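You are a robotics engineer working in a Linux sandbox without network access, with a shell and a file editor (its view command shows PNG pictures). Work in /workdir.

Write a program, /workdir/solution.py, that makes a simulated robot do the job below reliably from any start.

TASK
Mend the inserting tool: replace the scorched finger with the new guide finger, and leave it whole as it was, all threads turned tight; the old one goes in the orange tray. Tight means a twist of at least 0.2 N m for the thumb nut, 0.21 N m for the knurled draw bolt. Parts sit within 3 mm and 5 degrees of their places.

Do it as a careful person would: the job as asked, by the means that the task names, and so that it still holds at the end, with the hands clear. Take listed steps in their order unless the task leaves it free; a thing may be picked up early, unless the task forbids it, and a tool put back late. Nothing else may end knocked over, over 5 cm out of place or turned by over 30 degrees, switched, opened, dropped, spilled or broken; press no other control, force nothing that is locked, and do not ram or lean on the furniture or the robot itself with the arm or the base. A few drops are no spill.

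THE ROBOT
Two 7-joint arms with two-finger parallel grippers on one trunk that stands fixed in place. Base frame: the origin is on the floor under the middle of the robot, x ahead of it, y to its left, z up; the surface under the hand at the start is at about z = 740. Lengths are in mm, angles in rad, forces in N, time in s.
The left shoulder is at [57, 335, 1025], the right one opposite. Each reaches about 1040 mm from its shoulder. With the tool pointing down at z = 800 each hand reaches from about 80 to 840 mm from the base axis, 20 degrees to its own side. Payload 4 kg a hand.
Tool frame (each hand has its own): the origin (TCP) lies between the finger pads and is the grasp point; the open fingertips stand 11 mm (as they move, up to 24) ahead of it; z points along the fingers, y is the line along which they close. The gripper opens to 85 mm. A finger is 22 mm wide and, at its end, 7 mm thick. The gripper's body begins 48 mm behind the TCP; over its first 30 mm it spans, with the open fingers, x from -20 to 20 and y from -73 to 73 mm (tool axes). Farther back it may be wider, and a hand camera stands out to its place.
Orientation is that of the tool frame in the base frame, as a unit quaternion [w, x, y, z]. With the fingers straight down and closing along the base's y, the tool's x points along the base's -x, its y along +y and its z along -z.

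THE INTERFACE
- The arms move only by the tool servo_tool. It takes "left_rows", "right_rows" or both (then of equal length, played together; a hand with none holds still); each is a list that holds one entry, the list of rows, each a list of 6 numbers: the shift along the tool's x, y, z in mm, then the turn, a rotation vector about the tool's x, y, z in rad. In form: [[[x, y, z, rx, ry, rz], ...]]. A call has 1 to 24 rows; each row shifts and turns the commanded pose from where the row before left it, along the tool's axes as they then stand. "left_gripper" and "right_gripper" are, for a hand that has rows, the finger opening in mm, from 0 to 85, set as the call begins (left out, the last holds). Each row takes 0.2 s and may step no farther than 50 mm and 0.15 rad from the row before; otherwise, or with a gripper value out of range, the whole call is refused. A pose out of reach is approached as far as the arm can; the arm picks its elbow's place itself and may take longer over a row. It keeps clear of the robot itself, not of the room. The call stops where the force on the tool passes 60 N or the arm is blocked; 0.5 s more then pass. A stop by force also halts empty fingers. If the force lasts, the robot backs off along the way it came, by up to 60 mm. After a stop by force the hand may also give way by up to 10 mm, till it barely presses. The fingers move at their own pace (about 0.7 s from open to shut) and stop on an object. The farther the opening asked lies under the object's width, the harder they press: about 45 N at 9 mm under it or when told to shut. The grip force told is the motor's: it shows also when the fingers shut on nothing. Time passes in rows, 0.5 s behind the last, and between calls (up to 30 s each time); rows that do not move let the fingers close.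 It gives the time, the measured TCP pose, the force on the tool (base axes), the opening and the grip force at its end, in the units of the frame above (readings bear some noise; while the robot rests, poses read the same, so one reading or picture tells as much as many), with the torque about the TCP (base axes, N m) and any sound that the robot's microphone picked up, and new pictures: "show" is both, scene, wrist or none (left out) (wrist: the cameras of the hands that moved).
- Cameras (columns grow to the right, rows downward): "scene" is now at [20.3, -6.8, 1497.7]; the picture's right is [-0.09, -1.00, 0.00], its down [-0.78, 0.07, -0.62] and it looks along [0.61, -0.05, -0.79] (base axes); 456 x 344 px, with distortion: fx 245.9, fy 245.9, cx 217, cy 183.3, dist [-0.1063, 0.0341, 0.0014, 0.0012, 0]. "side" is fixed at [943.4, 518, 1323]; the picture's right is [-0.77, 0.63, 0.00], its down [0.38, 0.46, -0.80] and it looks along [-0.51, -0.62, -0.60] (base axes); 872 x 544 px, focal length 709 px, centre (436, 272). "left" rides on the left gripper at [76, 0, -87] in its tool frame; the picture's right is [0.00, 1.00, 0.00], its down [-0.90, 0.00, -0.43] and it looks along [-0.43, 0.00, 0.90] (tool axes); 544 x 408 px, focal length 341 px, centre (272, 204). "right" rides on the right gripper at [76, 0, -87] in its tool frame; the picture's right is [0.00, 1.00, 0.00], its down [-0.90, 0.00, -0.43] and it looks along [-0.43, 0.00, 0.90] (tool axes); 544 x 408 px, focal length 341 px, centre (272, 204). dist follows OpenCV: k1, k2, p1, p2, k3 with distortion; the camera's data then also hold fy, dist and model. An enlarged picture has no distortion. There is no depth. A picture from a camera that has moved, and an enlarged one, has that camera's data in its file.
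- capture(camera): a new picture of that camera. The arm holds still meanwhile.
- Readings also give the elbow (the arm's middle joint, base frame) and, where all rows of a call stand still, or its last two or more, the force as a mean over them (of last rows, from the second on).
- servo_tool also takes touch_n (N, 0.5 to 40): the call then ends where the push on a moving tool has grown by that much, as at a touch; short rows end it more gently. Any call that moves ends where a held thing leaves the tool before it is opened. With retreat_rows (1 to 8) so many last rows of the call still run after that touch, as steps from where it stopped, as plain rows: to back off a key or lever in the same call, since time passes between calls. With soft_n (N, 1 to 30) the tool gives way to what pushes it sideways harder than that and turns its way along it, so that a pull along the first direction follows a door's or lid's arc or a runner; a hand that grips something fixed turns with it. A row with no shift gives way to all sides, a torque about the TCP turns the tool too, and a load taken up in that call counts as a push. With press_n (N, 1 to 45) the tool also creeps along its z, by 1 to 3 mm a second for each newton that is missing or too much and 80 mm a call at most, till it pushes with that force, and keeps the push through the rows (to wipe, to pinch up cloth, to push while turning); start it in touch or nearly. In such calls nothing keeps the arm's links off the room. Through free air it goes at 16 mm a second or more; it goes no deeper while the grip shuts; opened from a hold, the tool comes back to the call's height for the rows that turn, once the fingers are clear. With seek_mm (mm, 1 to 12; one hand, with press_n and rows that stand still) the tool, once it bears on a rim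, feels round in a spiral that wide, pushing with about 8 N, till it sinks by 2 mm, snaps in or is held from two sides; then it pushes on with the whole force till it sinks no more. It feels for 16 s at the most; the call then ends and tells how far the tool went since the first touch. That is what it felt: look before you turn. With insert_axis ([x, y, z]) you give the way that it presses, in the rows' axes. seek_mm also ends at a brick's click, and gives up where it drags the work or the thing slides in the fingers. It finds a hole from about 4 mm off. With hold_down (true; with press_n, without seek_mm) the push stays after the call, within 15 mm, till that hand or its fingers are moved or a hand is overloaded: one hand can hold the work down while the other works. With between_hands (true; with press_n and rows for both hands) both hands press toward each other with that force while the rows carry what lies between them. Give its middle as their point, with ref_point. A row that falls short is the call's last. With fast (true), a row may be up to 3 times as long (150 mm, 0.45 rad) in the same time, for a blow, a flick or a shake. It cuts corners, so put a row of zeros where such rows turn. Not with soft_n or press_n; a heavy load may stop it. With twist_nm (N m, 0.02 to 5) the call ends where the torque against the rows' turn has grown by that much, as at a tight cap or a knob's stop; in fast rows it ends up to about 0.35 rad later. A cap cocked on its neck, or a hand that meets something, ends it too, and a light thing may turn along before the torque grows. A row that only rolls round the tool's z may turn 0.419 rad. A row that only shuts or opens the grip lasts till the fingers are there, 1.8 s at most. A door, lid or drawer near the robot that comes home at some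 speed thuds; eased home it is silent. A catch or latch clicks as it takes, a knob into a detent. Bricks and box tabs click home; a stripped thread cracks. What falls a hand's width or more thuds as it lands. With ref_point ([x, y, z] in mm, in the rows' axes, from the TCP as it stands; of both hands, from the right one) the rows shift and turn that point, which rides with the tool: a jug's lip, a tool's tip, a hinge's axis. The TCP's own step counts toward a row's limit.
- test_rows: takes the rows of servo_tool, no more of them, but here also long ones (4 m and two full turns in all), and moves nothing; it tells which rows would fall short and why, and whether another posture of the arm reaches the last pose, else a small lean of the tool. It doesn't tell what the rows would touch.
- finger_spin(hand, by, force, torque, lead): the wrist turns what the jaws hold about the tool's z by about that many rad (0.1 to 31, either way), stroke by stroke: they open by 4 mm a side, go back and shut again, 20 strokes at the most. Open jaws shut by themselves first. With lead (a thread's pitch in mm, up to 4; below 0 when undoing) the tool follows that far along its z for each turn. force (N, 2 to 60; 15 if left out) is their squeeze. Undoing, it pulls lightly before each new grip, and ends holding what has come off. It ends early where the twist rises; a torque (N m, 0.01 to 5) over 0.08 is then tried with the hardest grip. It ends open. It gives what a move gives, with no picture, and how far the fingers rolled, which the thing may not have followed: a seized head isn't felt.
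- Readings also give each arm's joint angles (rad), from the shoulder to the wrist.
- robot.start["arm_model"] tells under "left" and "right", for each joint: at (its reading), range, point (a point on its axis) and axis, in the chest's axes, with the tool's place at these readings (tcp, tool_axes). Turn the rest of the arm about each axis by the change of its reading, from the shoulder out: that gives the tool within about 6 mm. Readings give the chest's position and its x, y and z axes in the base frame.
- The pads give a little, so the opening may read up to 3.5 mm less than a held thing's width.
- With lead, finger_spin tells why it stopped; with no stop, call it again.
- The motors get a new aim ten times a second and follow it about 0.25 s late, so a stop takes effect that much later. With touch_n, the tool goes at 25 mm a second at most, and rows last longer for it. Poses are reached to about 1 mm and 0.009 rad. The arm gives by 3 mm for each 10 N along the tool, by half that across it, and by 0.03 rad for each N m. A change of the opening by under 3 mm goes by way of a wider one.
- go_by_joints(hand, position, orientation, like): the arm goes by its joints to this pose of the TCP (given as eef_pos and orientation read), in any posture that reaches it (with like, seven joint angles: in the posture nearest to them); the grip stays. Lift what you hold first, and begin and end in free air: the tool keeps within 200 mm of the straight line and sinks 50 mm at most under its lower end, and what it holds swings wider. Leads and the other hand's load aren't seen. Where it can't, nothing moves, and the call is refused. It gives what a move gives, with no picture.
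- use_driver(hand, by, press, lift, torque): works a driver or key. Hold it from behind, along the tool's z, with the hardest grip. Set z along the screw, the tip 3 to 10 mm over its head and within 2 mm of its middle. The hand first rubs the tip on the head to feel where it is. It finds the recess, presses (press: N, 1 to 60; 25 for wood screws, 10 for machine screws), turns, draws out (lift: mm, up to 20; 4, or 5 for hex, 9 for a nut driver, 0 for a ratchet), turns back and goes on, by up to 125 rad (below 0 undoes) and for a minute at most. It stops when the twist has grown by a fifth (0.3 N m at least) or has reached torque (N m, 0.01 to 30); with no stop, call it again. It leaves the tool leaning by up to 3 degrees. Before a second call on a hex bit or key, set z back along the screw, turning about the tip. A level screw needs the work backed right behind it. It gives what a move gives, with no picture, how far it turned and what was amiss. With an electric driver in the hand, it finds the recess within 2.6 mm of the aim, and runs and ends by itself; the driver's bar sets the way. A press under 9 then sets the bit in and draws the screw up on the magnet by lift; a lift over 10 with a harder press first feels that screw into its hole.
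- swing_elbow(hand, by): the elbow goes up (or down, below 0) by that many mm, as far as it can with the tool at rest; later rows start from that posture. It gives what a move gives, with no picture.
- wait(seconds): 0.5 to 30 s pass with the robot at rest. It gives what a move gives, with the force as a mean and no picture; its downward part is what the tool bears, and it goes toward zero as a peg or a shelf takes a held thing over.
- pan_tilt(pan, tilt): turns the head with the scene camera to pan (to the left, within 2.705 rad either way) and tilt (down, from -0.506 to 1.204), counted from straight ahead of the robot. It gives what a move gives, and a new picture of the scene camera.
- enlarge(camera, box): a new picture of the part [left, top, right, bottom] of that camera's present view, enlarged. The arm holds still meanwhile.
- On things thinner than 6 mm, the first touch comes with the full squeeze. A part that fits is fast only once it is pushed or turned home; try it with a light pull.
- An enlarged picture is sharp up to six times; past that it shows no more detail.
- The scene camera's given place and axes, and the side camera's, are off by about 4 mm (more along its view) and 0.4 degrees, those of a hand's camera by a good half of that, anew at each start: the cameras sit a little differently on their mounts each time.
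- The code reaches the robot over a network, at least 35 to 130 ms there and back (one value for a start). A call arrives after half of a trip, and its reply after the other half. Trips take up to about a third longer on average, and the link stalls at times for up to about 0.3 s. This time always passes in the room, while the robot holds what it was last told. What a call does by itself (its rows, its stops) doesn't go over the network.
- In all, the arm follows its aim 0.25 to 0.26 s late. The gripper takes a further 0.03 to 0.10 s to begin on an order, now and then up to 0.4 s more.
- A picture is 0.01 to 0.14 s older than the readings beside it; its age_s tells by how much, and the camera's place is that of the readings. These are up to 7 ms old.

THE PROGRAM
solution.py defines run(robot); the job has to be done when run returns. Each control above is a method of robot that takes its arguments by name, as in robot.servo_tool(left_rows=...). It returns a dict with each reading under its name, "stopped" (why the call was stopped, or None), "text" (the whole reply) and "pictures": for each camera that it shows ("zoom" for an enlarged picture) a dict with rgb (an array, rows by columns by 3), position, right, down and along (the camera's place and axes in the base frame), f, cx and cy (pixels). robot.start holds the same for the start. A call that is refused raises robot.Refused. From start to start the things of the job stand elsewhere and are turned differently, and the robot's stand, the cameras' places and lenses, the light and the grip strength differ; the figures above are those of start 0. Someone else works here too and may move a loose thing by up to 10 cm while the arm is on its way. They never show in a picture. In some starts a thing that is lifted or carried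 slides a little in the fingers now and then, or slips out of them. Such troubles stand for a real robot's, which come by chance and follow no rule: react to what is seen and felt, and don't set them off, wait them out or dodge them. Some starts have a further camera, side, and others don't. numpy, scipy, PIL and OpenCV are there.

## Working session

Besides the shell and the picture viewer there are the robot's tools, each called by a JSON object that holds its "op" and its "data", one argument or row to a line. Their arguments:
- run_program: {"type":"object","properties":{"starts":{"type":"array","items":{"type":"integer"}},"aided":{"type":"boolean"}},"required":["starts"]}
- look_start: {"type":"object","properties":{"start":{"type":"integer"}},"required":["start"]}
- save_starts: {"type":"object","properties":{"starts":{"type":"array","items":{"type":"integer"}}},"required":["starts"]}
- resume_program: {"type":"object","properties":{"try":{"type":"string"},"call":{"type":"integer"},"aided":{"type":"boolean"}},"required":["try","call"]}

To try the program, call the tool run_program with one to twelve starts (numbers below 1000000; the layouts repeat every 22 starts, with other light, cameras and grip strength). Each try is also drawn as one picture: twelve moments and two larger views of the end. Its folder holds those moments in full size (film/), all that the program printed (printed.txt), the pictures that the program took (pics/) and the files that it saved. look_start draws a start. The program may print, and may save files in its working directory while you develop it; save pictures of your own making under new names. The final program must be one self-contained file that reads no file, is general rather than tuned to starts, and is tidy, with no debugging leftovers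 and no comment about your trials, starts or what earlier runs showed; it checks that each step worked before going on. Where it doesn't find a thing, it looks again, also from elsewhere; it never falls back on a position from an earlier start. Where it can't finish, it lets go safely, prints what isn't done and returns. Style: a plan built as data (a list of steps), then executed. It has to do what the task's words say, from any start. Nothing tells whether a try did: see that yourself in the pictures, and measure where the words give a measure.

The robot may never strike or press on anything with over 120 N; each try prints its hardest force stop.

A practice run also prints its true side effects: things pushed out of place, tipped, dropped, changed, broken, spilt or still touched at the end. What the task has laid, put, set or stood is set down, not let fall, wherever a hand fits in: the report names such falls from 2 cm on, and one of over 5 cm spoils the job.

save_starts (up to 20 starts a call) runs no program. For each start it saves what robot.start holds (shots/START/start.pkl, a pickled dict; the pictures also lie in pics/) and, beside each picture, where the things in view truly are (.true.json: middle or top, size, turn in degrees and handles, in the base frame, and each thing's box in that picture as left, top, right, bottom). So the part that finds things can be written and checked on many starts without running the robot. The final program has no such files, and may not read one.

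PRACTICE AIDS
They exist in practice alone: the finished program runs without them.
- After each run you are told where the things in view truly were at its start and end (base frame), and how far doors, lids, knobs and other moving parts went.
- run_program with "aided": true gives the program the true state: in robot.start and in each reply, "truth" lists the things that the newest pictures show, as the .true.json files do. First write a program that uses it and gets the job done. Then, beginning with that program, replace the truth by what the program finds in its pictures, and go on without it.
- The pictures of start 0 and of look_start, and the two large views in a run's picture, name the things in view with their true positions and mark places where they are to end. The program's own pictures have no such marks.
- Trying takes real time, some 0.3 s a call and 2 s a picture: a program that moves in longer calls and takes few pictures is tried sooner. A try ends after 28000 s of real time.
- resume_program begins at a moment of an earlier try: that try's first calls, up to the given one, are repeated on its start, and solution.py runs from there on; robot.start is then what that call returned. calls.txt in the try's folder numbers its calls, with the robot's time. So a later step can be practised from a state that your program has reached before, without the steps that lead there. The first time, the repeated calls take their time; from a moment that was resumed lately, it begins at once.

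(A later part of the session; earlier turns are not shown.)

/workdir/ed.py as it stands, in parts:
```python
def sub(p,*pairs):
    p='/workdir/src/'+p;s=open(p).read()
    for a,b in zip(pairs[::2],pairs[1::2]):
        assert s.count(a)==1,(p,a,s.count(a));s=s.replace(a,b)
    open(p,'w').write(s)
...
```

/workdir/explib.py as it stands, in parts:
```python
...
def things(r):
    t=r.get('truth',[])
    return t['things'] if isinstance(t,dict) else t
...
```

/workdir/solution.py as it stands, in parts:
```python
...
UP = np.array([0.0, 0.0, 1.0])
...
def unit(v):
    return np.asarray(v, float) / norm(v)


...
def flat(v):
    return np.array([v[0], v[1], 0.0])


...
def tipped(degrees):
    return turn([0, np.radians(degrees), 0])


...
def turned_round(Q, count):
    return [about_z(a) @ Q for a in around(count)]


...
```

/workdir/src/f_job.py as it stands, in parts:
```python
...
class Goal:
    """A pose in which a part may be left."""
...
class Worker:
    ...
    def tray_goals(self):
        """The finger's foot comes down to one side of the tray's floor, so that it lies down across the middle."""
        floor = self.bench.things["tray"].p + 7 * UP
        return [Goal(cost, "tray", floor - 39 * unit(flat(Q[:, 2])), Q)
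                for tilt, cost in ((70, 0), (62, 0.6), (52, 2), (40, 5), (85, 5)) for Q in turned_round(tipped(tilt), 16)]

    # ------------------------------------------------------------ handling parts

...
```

```bash
cd /workdir && sed -n 371,740p src/f_job.py
```

```text
        self.back_off()
        if thing.place not in SEATED or thing.shunned:
            thing.place = "lost"
        thing.shunned += (grip,)
        raise Missed(f"the fingers did not find the {thing.name}")

    def back_off(self):
        p = self.arm.aim_p + UP * self.HOVER
        self.arm.go(p, self.arm.eased(p, self.arm.aim_R, 6), speed=70)

    def let_go(self, place):
        arm = self.arm
        arm.held.place, arm.held = place, None
        arm.fingers(arm.hold.opening)
        self.back_off()

    def lower(self, p, R, limit, beyond=7):
        """Go down to just below p, gently at the end. Returns how far over p the hand was stopped."""
        arm = self.arm
        if not (arm.aim_p[2] > p[2] + 9 and arm.move(p + 6 * UP, R, speed=22, touch_n=limit)):
            arm.move(p - beyond * UP, R, speed=10, touch_n=limit)
        return arm.aim_p[2] - p[2]

    def warmth(self, view, patch, without=None):
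        """The share of a patch on which the view shows warm colours, known things apart."""
        area = view.mask([Piece(patch)]) > (view.hidden | view.mask(self.bench.pieces(without), margin=8))
        return view.likeness("warm")[area].mean() if area.any() else float(without is not None)

    def put_down(self, goal):
        """Set the held part down on the table or in the tray, after a last look at the spot."""
        arm, thing, hold, tray = self.arm, self.arm.held, self.arm.hold, self.bench.things["tray"]
        hand, R = hold.hand(goal.p, goal.Q)
        under = (goal.p + thing.kind.points @ goal.Q.T) * [1, 1, 0] + self.body.p[2] * UP
        askew = bool(thing.shunned)     # after a failure the part may hang lower than it is thought to
        hover, limit, early = (80, 7, 80) if askew else (self.HOVER, 3, 9)
        self.travel(hand + hover * UP, R)
        view = arm.look()
        if goal.place == "tray":
            as_expected = self.warmth(view, tray.p + disc(45, 4), tray) > 0.85
        else:
            as_expected = self.warmth(view, np.concatenate([under + shift for shift in disc(20, 0)])) < 0.08
        if as_expected:
            if -14 < self.lower(hand, R, limit, beyond=15) < early:
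                thing.p, thing.Q = at(thing.p, goal.p[2]), goal.Q
                return self.let_go(goal.place)
            thing.shunned += (hold,)
            self.back_off()
        print(f"the place for the {thing.name} is not as it was; choosing anew")
        if goal.place == "table":
            self.bench.give_up(under.mean(0), 60)

    def insert(self, goal):
        """Lower the held part into its seat, feeling round where it catches."""
        arm, thing, hold = self.arm, self.arm.held, self.arm.hold
        hand, R = hold.hand(goal.p, goal.Q)
        if thing.kind is NUT:
            R = arm.rolled(hand, R, -self.STROKE / 2)
        above, centre, lowest = hand + UP * thing.kind.rise, hand, np.inf
        self.travel(above + 12 * UP, arm.eased(above + 12 * UP, R, 6))
        for i, shift in enumerate(FEELING_ROUND):
            if i:
                arm.move(arm.aim_p + 3 * UP, R, speed=20)
                arm.move(at(centre + shift, arm.aim_p[2]), R, speed=20, touch_n=8)
            elif not arm.move(above, R, speed=25, rest=1, touch_n=5):
                arm.settle(above, R)
            height = (self.lower_bolt if thing.kind is BOLT else self.lower)(centre + shift, R, 7 if i else 4)
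            if height < -6:
                break
            if height < lowest - 3:
                centre, lowest = at(arm.aim_p, hand[2]), height
            if height < thing.kind.leeway and (thing.kind is not NUT or self.starts_thread()):
                if height > 1 and not thing.kind.thread:
                    self.press_home()
                thing.p, thing.Q = goal.p, goal.Q
                return self.let_go(goal.place)
        print(f"the {thing.name} does not go in; gripping it anew")
        thing.shunned += (hold,)
        arm.hold = replace(hold, exact=False)
        arm.move(at(arm.aim_p, max(above[2], arm.aim_p[2])), R, speed=25, touch_n=12)

    def lower_bolt(self, p, R, limit):
        """The bolt can swivel between the pads and pass beside its bore, so it is tried halfway down."""
        arm, entered = self.arm, p[2] + 58
        if arm.aim_p[2] > entered:
            arm.move(p + 30 * UP, R, speed=22, touch_n=limit)
            if arm.aim_p[2] > entered:
                return arm.aim_p[2] - p[2]
            if not self.resists_sideways(at(p, arm.aim_p[2] + 14), R):
                return -np.inf
        return self.lower(p, R, limit)

    def resists_sideways(self, p, R):
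        """Whether, with the hand at this pose, the held part is guided and cannot be moved sideways."""
        self.arm.move(p, R, speed=20, rest=1)
        guided = self.arm.move(p + 14 * R[:, 1], R, speed=6, touch_n=4)
        self.arm.move(p, R, speed=15, rest=1)
        return guided

    def press_home(self):
        """Push the held part down while it circles a little."""
        p, R = self.arm.aim_p, self.arm.aim_R
        self.arm.servo([(p + 0.9 * heading(a), R) for a in around(12, 4 * np.pi)] + [(p, R)] * 2, press_n=10)
        self.arm.resync()

    def deliver(self, thing, place):
        if place == "tray":
            self.locate(self.bench.things["tray"])
        goal = self.choose(thing, place).goal
        if goal.place in SEATED:
            self.insert(goal)
        else:
            self.put_down(goal)

    def recover(self, thing):
        """After a slip: a part that fell right over a seat is felt for there, any other is looked for."""
        arm = self.arm
        arm.fingers(arm.hold.opening)
        self.back_off()
        seats = [Goal(0, "tool", thing.seat[0] + UP * thing.kind.thread, thing.seat[1])]
        for seat in seats + self.holder_goals() * (thing.kind is FINGER):
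            if norm(flat(thing.p - seat.p)) < 5 and not lying(thing.Q):
                thing.p, thing.Q, thing.place = seat.p, seat.Q, seat.place

    # ------------------------------------------------------------ threads

    def thread_pose(self, thing, roll):
        """The hand's pose for turning a nut or the bolt; it keeps one height all along the thread."""
        arm, grip = self.arm, thing.kind.grips[0]
        pinch = thing.seat[0] + UP * (thing.kind.points[:, 2].max() - 4)
        ahead = pad_reach(grip.width) - (3 if thing.kind is NUT else 7)
        R = arm.eased(pinch + UP * ahead, hand_axes(bearing(pinch - arm.shoulder)), 11)
        p = pinch - R[:, 2] * ahead
        return p, arm.rolled(p, R, roll)

    def regrip(self, thing, sense, squeeze=0.0):
        """Take hold of a nut or the bolt with the wrist wound back for a stroke; sense 1 screws on, -1 off."""
        arm, grip = self.arm, thing.kind.grips[0]
        p, R = self.thread_pose(thing, -sense * self.STROKE / 2)
        if norm(arm.p - p) > 8:
            self.travel(p + UP * self.HOVER, arm.eased(p + UP * self.HOVER, R, 8), grip.opening)
            arrived = self.descend(p, R)
        else:
            arm.fingers(grip.opening)
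            arm.servo(arm.rolling(arm.roll_to(R, -sense), arm.aim_p) + [(p, R)] * 2)
            arrived = True
        if not arrived or not self.closes_on(grip, p, R, squeeze, 0.9):
            self.give_way(thing, grip)

    def follows_pull(self):
        """Whether the gripped part rises with a light pull."""
        arm = self.arm
        p, before = arm.aim_p, arm.p[2]
        arm.move(p + 5 * UP, speed=12, touch_n=6)
        return arm.p[2] > before + 2.5 and arm.force[2] > -4

    def starts_thread(self):
        """Give the held nut its first turn, so that it is fast before it is let go."""
        arm = self.arm
        turned = arm.roll_by(self.STROKE, sink=1.2, twist_nm=0.12)
        if not arm.stopped and not self.follows_pull():
            return True
        arm.roll_by(-turned)
        return False

    def end_turning(self, thing):
        self.arm.fingers(thing.kind.grips[0].opening)
        self.back_off()

    def tighten(self, thing):
        """Turn on in small steps, with the hardest grip. Returns False if the thread still runs freely."""
        arm, twists = self.arm, []
        for _ in range(3):
            self.regrip(thing, 1)
            for _ in range(22):
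                arm.roll_by(0.07)
                twists.append(arm.twist)
                if sorted(twists)[-2:][0] >= self.ENOUGH:
                    return True
                if len(twists) >= 12 and max(twists) < 0.11:
                    return False
        if np.mean(sorted(twists)[-6:]) < 0.26:
            raise Trouble(f"the {thing.name} takes no more than {max(twists):.2f} N m")
        return True

    def run_down(self, thing):
        """Screw a part on until it is tight. Returns False if its thread does not take it all the way down."""
        arm, needed = self.arm, self.turns[thing.name]
        turned = self.STROKE if thing.kind is NUT else 0.0
        while turned < needed + 25:
            self.regrip(thing, 1, thing.kind.grips[0].width - 4.5)
            before, turned = turned, turned + arm.roll_by(self.STROKE, sink=0.9, twist_nm=0.12)
            if (arm.stopped or turned > needed + self.STROKE) and self.tighten(thing):
                return turned > needed - 2.5 * self.STROKE
            if before < 2 * self.STROKE - 1 <= turned and self.follows_pull():
                self.lower(arm.aim_p - 5 * UP, arm.aim_R, 3)
                return False
        return False

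    # ------------------------------------------------------------ the steps of the plan

    def find_tool(self):
        for arm in self.arms:
            self.park(arm)
        tool = tool_with(ASSEMBLY)
        for pan in (None, 0.0, 0.8, -0.8, 1.5, -1.5):
            reply = self.robot.capture(camera="scene") if pan is None else self.robot.pan_tilt(pan=pan, tilt=0.9)
            view = View(reply["pictures"]["scene"])
            for score, p, Q in view.search(tool, tool.attitudes()[::2], TABLE, view.hidden)[:2]:
                if score > 0.3 and self.confirm_tool(tool, p, Q):
                    return
        raise Trouble("the tool is nowhere to be seen")

    def survey(self):
        """Map the table on both sides of the tool and find the tray and the spare finger's holder."""
        bench, body = self.bench, self.body
        wanted = {"tray": TRAY, "holder": HOLDER}
        for i, angle in enumerate(np.radians((0, 180, 45, -45, 135, -135, 90, -90))):
            view = self.look_at(body.p + (230 if i < 2 else 320) * body.Q @ heading(angle), 400, wide=True)
            for name, kind in wanted.items():
                found = name not in bench.things and self.sightings(view, kind)
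                if found:
                    bench.add(Thing(name, kind, *found[0][1:]))
            bench.note(view)
            if i and wanted.keys() <= bench.things.keys():
                holder = bench.things["holder"]
                if holder.Q[:, 0] @ (holder.p - body.p) < 0:
                    holder.Q = holder.Q @ about_z(np.pi)
                return bench.add(Thing("new finger", FINGER, holder.p + 4 * UP, holder.Q, place="holder"))
        raise Trouble("the " + " and the ".join(wanted.keys() - bench.things.keys()) + " cannot be seen")

    def unscrew(self, name):
        """Undo a thread. A nut stays in the hand; the bolt is left loose, to be drawn out with another grip."""
        thing, turned = self.bench.things[name], 0.0
        self.use(min(self.arms, key=lambda arm: norm(flat(thing.p - arm.shoulder)) + 60 * (arm is not self.arm)))
        arm, known = self.arm, self.turns.get(name, 0.0)
        while turned < 75 and thing.place == "tool":
            try:
                self.regrip(thing, -1)
            except Missed as miss:
                print(miss)
                continue
            turned -= arm.roll_by(-self.STROKE, sink=-0.3)
            before, self.turns[name] = arm.p, known or turned
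            if turned > 2 * self.STROKE - 1 and self.follows_pull():
                thing.p = thing.seat[0] + UP * thing.kind.thread
                if thing.kind is NUT:
                    thing.p = thing.p + arm.p - before
                    return arm.hold_on(thing, NUT.grips[0])
                arm.move(before + 0.5 * UP, speed=10, touch_n=3)
                return self.end_turning(thing)
        if thing.place == "tool" or not turned:
            raise Trouble(f"the {name} does not come off its thread")

    def bring(self, name, place):
        """Move a part to the table, the tray or its seat in the tool, finding it again whenever it gets away."""
        thing = self.bench.things[name]
        thing.shunned = ()
        for _ in range(self.TRIES):
            try:
                if thing.place == "lost":
                    self.locate(thing)
                if thing.place == place != "tool":
                    return
                if thing.place != "hand":
                    self.pick(thing, place)
                self.deliver(thing, place)
                if thing.place == place:
                    return
            except Missed as miss:
                print(f"{miss}; trying again")
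            except Slipped as slip:
                print(f"{slip}; trying again")
                self.recover(thing)
        raise Trouble(f"the {name} could not be brought to the {place}")

    def find_scorched(self):
        """Tell the scorched finger from the sound ones by its colour."""
        fingers = [self.bench.things[name] for name in SLOTS]
        rust, area = np.zeros(len(fingers)), np.ones(len(fingers))
        for i, roll in enumerate((0, 1.8, -1.8, 0.9, -0.9)):
            view = self.look_at(self.body.p + 60 * UP, 200, roll=roll)
            labels = np.zeros_like(view.hidden)
            for k in sorted(range(len(fingers)), key=lambda k: -norm(fingers[k].middle - view.origin)):
                blade = Piece(block(4, 6, 35, 70)).moved(fingers[k].p, fingers[k].Q)
                labels[view.mask([blade]) > view.hidden] = k + 1
            rust += [view.likeness("rust")[labels == k + 1].sum() for k in range(len(fingers))]
            area += [(labels == k + 1).sum() for k in range(len(fingers))]
            second, first = np.sort(rust / area)[-2:]
            if i and first > 0.25 and first > 2 * second:
                old = fingers[int(np.argmax(rust / area))]
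                self.bench.things["scorched finger"] = self.bench.things.pop(old.name)
                self.bench.things["new finger"].seat = old.seat
                old.name, old.kind = "scorched finger", SCORCHED
                return
        raise Trouble("no finger looks scorched")

    def screw_on(self, name):
        thing = self.bench.things[name]
        for _ in range(3):
            try:
                tight = self.run_down(thing)
                self.end_turning(thing)
                if tight:
                    thing.p = thing.seat[0]
                    return
            except Missed as miss:
                print(miss)
            print(f"the {name} does not run down its thread; setting it on anew")
            self.bring(name, "tool")
        raise Trouble(f"the {name} does not run down its thread")

    def check_tight(self, name):
        """Tightening one nut can ease the other."""
        thing = self.bench.things[name]
        if not self.tighten(thing):
            self.run_down(thing)
        self.end_turning(thing)

    def check_lies(self, name, place):
        """See that a part lies where it was let go; if it lies elsewhere, bring it again."""
        thing = self.bench.things[name]
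        for _ in range(3):
            thing.place = "lost"
            try:
                self.locate(thing)
            except Trouble as doubt:
                return print(f"{doubt}; it was let go in the {place}")
            if thing.place == place:
                return
            self.bring(name, place)
        raise Trouble(f"the {name} does not stay in the {place}")

    def inspect(self):
        roll = np.copysign(1.2, self.arm.roll)
        views = [self.look_at(self.body.p + 25 * UP, 255, roll=side) for side in (roll, -roll)]
        support, _, _ = fit_pose(views, tool_with(ASSEMBLY), self.body.p, self.body.Q, (1, 1, 1), (1e-3, 1e-3, 0.01))
        if support < 0.5:
            raise Trouble("the tool does not look whole")

    def withdraw(self):
        if self.arm:
            self.park(self.arm)

    def stand_down(self):
        """Leave off safely: set down what the hand holds, open it and take it away."""
        def unload():
            if self.arm.held:
                self.bring(self.arm.held.name, "table")

        def open_up():
            if self.arm.held:
                self.arm.move(at(self.arm.aim_p, TABLE), speed=20, touch_n=3)
            self.arm.held = None
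            self.arm.fingers(min(self.arm.opening + 12, 85))
            self.back_off()

        for step in (unload, open_up, self.withdraw) if self.arm else ():
            try:
                step()
            except Exception as trouble:
                print(f"While leaving off: {trouble}.")
```

```bash
cd /workdir && awk 'length>120 {print FILENAME": "FNR": "length}' src/[a-z]_*.py; cat ed.py; cat src/dev.py | head -120; cat sf.py
```

```text
src/f_job.py: 323: 122
def sub(p,*pairs):
    p='/workdir/src/'+p;s=open(p).read()
    for a,b in zip(pairs[::2],pairs[1::2]):
        assert s.count(a)==1,(p,a,s.count(a));s=s.replace(a,b)
    open(p,'w').write(s)
def between(p,a,b,new):
    p='/workdir/src/'+p;s=open(p).read();i=s.index(a);j=s.index(b,i) if b else len(s);open(p,'w').write(s[:i]+new+s[j:])


import time, pickle, json, traceback, sys, builtins
np.set_printoptions(precision=1,suppress=True,linewidth=200)
MODEL=pickle.loads(MODELBYTES)
STATE=STATEBYTES
STOP=STOPSTEP
LOG=open('log.txt','w',buffering=1)
def log(*a): builtins.print(*a,file=LOG)
def print(*a): builtins.print(*a,flush=True);log('!!',*a)
class Logged:
    def __init__(s,robot):
        s._r=robot;s.start=dict(robot.start);s.Refused=robot.Refused;s.n=0;s.seen={};s.loads=[];s.truth=s.start.get('truth');s.t=0;s.aided='truth' in s.start
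        s.start.setdefault('arm_model',MODEL)
    def __getattr__(s,name):
        f=getattr(s._r,name)
        def g(**k):
            try:r=f(**k)
            except s.Refused as e:
                log('  REFUSED',name,e,k);raise
            s.n+=1;s.t=r.get('time_s',s.t)
            if r.get('truth'):
                s.truth=r['truth']
                for t in s.truth:
                    if 'centre' in t and ('leaflet' in t['name'] or 'tray' in t['name']):
                        o=s.seen.setdefault(t['name'],t['centre'])
                        if 2<norm(np.array(o)-t['centre'])<200:print('MOVED',t['name'],o,t['centre'],'by call',s.n);s.seen[t['name']]=t['centre']
            if name in('enlarge','capture','test_rows','pan_tilt'):
                log(f'  #{s.n} {name}',k.get('camera'),k.get('box'));return r
            h=k.get('hand') or ('left' if 'left_rows' in k else 'right')
            w,x,y,z=r[h+'_orientation'];R=Rotation.from_quat([x,y,z,w]).as_matrix()
            extra=[l[:110] for l in r['text'].split('\n') if l and not l.startswith(('left_','right_','chest','head','time_s','left joints','right joints'))]
            o={a:(len(b[0]) if a.endswith('rows') else (round(b,2) if isinstance(b,float) else b)) for a,b in k.items() if a!='hand'}
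            o=' '.join(f"{a.replace('left_','').replace('right_','')[:5]}={b}" for a,b in o.items())
            log(f"  #{s.n} [{r['time_s']}] {h[0]} {o}:",np.array(r[h+'_eef_pos']),'lean',np.degrees(R[:2,2]),'y%.0f'%np.degrees(np.arctan2(R[1,0],R[0,0])),'F',np.array(r.get(h+'_mean force',r[h+'_force'])),'T',r[h+'_wrist_torque'][2],'op',r[h+'_opening'],round(r[h+'_grasp_force']),'j7 %.1f'%r[h+'_joint angles'][6],'el',np.round(10*np.array(r[h+'_joint angles'][:3])).astype(int),np.round(r[h+'_elbow']).astype(int),*extra)
            return r
        return g
def true_of(lg,thing):
    if thing is None:return ''
    key={'first nut':'nut','second nut':'nut','new finger':'guide finger','tray':'tray','holder':'zzz'}.get(thing.name,thing.name)
    c=[t for t in lg.truth or [] if 'centre' in t and key in t['name']]
    if not c:return ''
    t=min(c,key=lambda t:norm(np.array(t['centre'])-thing.middle))
    return f"TRUE-belief {np.array(t['centre'])-thing.middle} at {t['centre']} yaw {t['yaw']} (belief {np.degrees(bearing(thing.Q[:,0])):.0f}) tilt {t['tilt']} (belief {tilt_of(thing.Q)})"
def dump(w):
    return dict(arms=[(a.mount,a.table,a.shift) for a in w.arms],arm=w.arms.index(w.arm) if w.arm else None,turns=w.turns,
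      bench=w.bench and (w.bench.cells[60,60],np.packbits(w.bench.bare),[(t.name,[k for k,v in globals().items() if v is t.kind][0],t.p,t.Q,t.seat,t.place) for t in w.bench.things.values()]))
def restore(w,d):
    for a,(m,t,s) in zip(w.arms,d['arms']):a.mount,a.table,a.shift=m,t,s;a.p=a.p+s;a.resync()
    w.arm=None if d['arm'] is None else w.arms[d['arm']];w.turns=d['turns']
    c,bare,things=d['bench'];w.bench=Bench(c);w.bench.bare=np.unpackbits(bare)[:121*121].reshape(121,121)>0
    for n,k,p,Q,seat,place in things:w.bench.add(Thing(n,globals()[k],p,Q,seat,place))
    w.body=w.bench.things["tool's body"];w.bench.raise_unknown()
def instrument(w,lg):
    def wrap(name,before=None,after=None):
        f=getattr(w,name)
        def g(*a,**k):
            if before:before(*a,**k)
            t=time.time();r=f(*a,**k)
            if after:after(r,time.time()-t,*a,**k)
            return r
        setattr(w,name,g)
    def refresh(*a):
        if lg.aided:
            try:lg.capture(camera='side')
            except lg.Refused:pass
    def chose(m,dt,thing,place):
        g=m.goal;hp,R=m.grip.hand(g.p,g.Q);sp,S=m.grip.hand(thing.p,thing.Q)
        log(f'> choose {thing.name} {thing.place}->{g.place} {m.arm.side} exact {m.grip.exact} gripyaw {np.degrees(m.grip.yaw):.0f} tilt {np.degrees(np.arccos(np.clip(-m.grip.axes[2,2],-1,1))):.0f} off {m.grip.offset} to {g.p} yaw {np.degrees(bearing(g.Q[:,0])):.0f} tilt {np.degrees(np.arccos(np.clip(g.Q[2,2],-1,1))):.0f} posture',np.array(m.arm.posture(sp,S)),np.array(m.arm.posture(hp,R)),f'{dt:.1f}s','gaps %.1f %.1f'%tuple(clearance(hand_boxes(m.grip.opening),a,b,w.bench.obstacles(thing)) for a,b in((sp,S),(hp,R))))
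    wrap('choose',after=chose)
    wrap('take',before=lambda th,g:(refresh(),log('> take',th.name,th.place,true_of(lg,th))),after=lambda r,dt,th,g:log('> taken',th.name,true_of(lg,th)))
    wrap('lower',before=lambda *a,**k:log('> lower',true_of(lg,w.arm.held)),after=lambda r,dt,*a,**k:log(f'> height {r:.1f}'))
    def lg_go(r,dt,place):log('> released',last[0].name,true_of(lg,last[0]))
    last=[None]
    wrap('let_go',before=lambda place:last.__setitem__(0,w.arm.held),after=lg_go)
    wrap('locate',after=lambda r,dt,th:log('> located',th.name,th.place,th.p,true_of(lg,th),f'{dt:.0f}s'))
    wrap('study',before=lambda th:log('> study',th.name,th.middle,'tilt',tilt_of(th.Q)))
    wrap('calibrate',after=lambda r,dt,v:log('> calibrated',w.arm.side,w.body.p,np.degrees(bearing(w.body.Q[:,0])).round(2),w.arm.mount[:3],np.degrees(w.arm.mount[3:]),w.arm.shift))
    wrap('recover',before=lambda th:(refresh(),log('> recover',th.name,th.place,true_of(lg,th))))
    G=globals()
    def spy(name):
        f=G[name]
        def g(*a):
            r=f(*a);log(f'> {name} {r[0]:.2f}',r[1],'tilt',tilt_of(r[2]),f'(match {a[2]:.2f})' if name=='sighting' else '');return r
        G[name]=g
    spy('sighting');spy('from_two_sides')
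    def inspect(f=w.inspect,fp=fit_pose):
        spy('fit_pose');f();G['fit_pose']=fp
    w.inspect=inspect
    for a in w.arms:
        def look(a=a,f=a.look):
            if a.held:lg.loads.append((lg.n+1,a.held.name,kind_name(a.held.kind),a.side,a.p,a.R,a.opening,a.held.p,a.held.Q,a.mount,a.table,a.shift));pickle.dump(lg.loads,open('loads.pkl','wb'))
            v=f()
            if a.held:log('> load',a.held.name,true_of(lg,a.held))
            return v
        a.look=look
    if 'scenario' in G:scenario(w,lg,wrap)
def tilt_of(Q):return round(np.degrees(np.arccos(np.clip(Q[2,2],-1,1))))
def kind_name(kind):return [k for k,v in globals().items() if v is kind][0]
def run(robot):
    lg=Logged(robot);w=Worker(lg);first=0
    if STATE:
        first,lg.n,d=pickle.loads(STATE);restore(w,d)
    instrument(w,lg);states={};times=[]
    for index,(skill,*names) in list(enumerate(PLAN))[first:STOP]:
        log(f'=== {index} {skill} {names} call {lg.n} t={lg.t}');t0=lg.t
        states[index]=(index,lg.n,dump(w));pickle.dump(states,open('states.pkl','wb'))
        try:getattr(w,skill)(*names)
        except Exception as e:
            log(traceback.format_exc());print(f'FAILED step {index} {skill} {names} call {lg.n}: {type(e).__name__} {e}');w.stand_down();break
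    else:
        states[index+1]=(index+1,lg.n,dump(w));pickle.dump(states,open('states.pkl','wb'));print('done',lg.t,lg.n,{k:round(v) for k,v in w.turns.items()})


import os
def scenario(w,lg,wrap):
    """let parts go near the flange; the truth helps on where the program fails"""
    n=int(os.getcwd().split('start')[-1].split('/')[0]);g=np.random.default_rng(n);now={}
    todo={'stripper':g.uniform(40,85),'first nut':g.uniform(64,85),'second nut':g.uniform(64,85),'clamp ring':g.uniform(25,110)}
    for a in w.arms:
        def servo(poses,opening=None,a=a,f=a.servo,**k):
            if a.held and a.held.name in todo and not k:
                d=np.array([norm(flat(a.hold.part(p,R)[0]-w.body.p)) for p,R in poses])
                if d[-1]>115:
                    r=todo.pop(a.held.name);i=int(np.argmax(d>=r));p0=poses[i-1][0] if i else a.aim_p;d0=d[i-1] if i else norm(flat(a.held.p-w.body.p))
                    q=p0+(poses[i][0]-p0)*np.clip((r-d0)/max(d[i]-d0,1),0,1)
                    f(poses[:i]+[(q,poses[i][1])]);print('TEST drop',a.held.name,'at r',round(r))
                    h,a.held=a.held,None;f([(a.aim_p,a.aim_R)],min(a.opening+9,85));f([(a.aim_p+UP*30,a.aim_R)]);f([(a.aim_p,a.aim_R)],0);a.held=h;a.follow_load()
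            return f(poses,opening,**k)
        a.servo=servo
    def locate(thing,f=w.locate):
        try:f(thing)
        except Trouble:print('NOTFOUND',thing.name);log('> located',thing.name,'none',true_of(lg,thing));raise
    w.locate=locate
```

```bash
cd /workdir && python3 - <<'E'
from ed import *
sub('f_job.py','''        floor = self.bench.things["tray"].p + 7 * UP
        return [Goal(cost, "tray", floor - 39 * unit(flat(Q[:, 2])), Q)
                for tilt, cost in ((70, 0), (62, 0.6), (52, 2), (40, 5), (85, 5)) for Q in turned_round(tipped(tilt), 16)]
''','''        floor = self.bench.things["tray"].p + 7 * UP
        costs = {70: 0, 62: 0.6, 52: 2, 40: 5, 85: 5}
        return [Goal(cost, "tray", floor - 39 * unit(flat(Q[:, 2])), Q)
                for tilt, cost in costs.items() for Q in turned_round(tipped(tilt), 16)]
''')
E
python3 mk.py final && cp solution.py sol_052.py && rm -rf src_052 && cp -r src src_052 && wc solution.py
```

```text
 1722 10149 82380 solution.py
```

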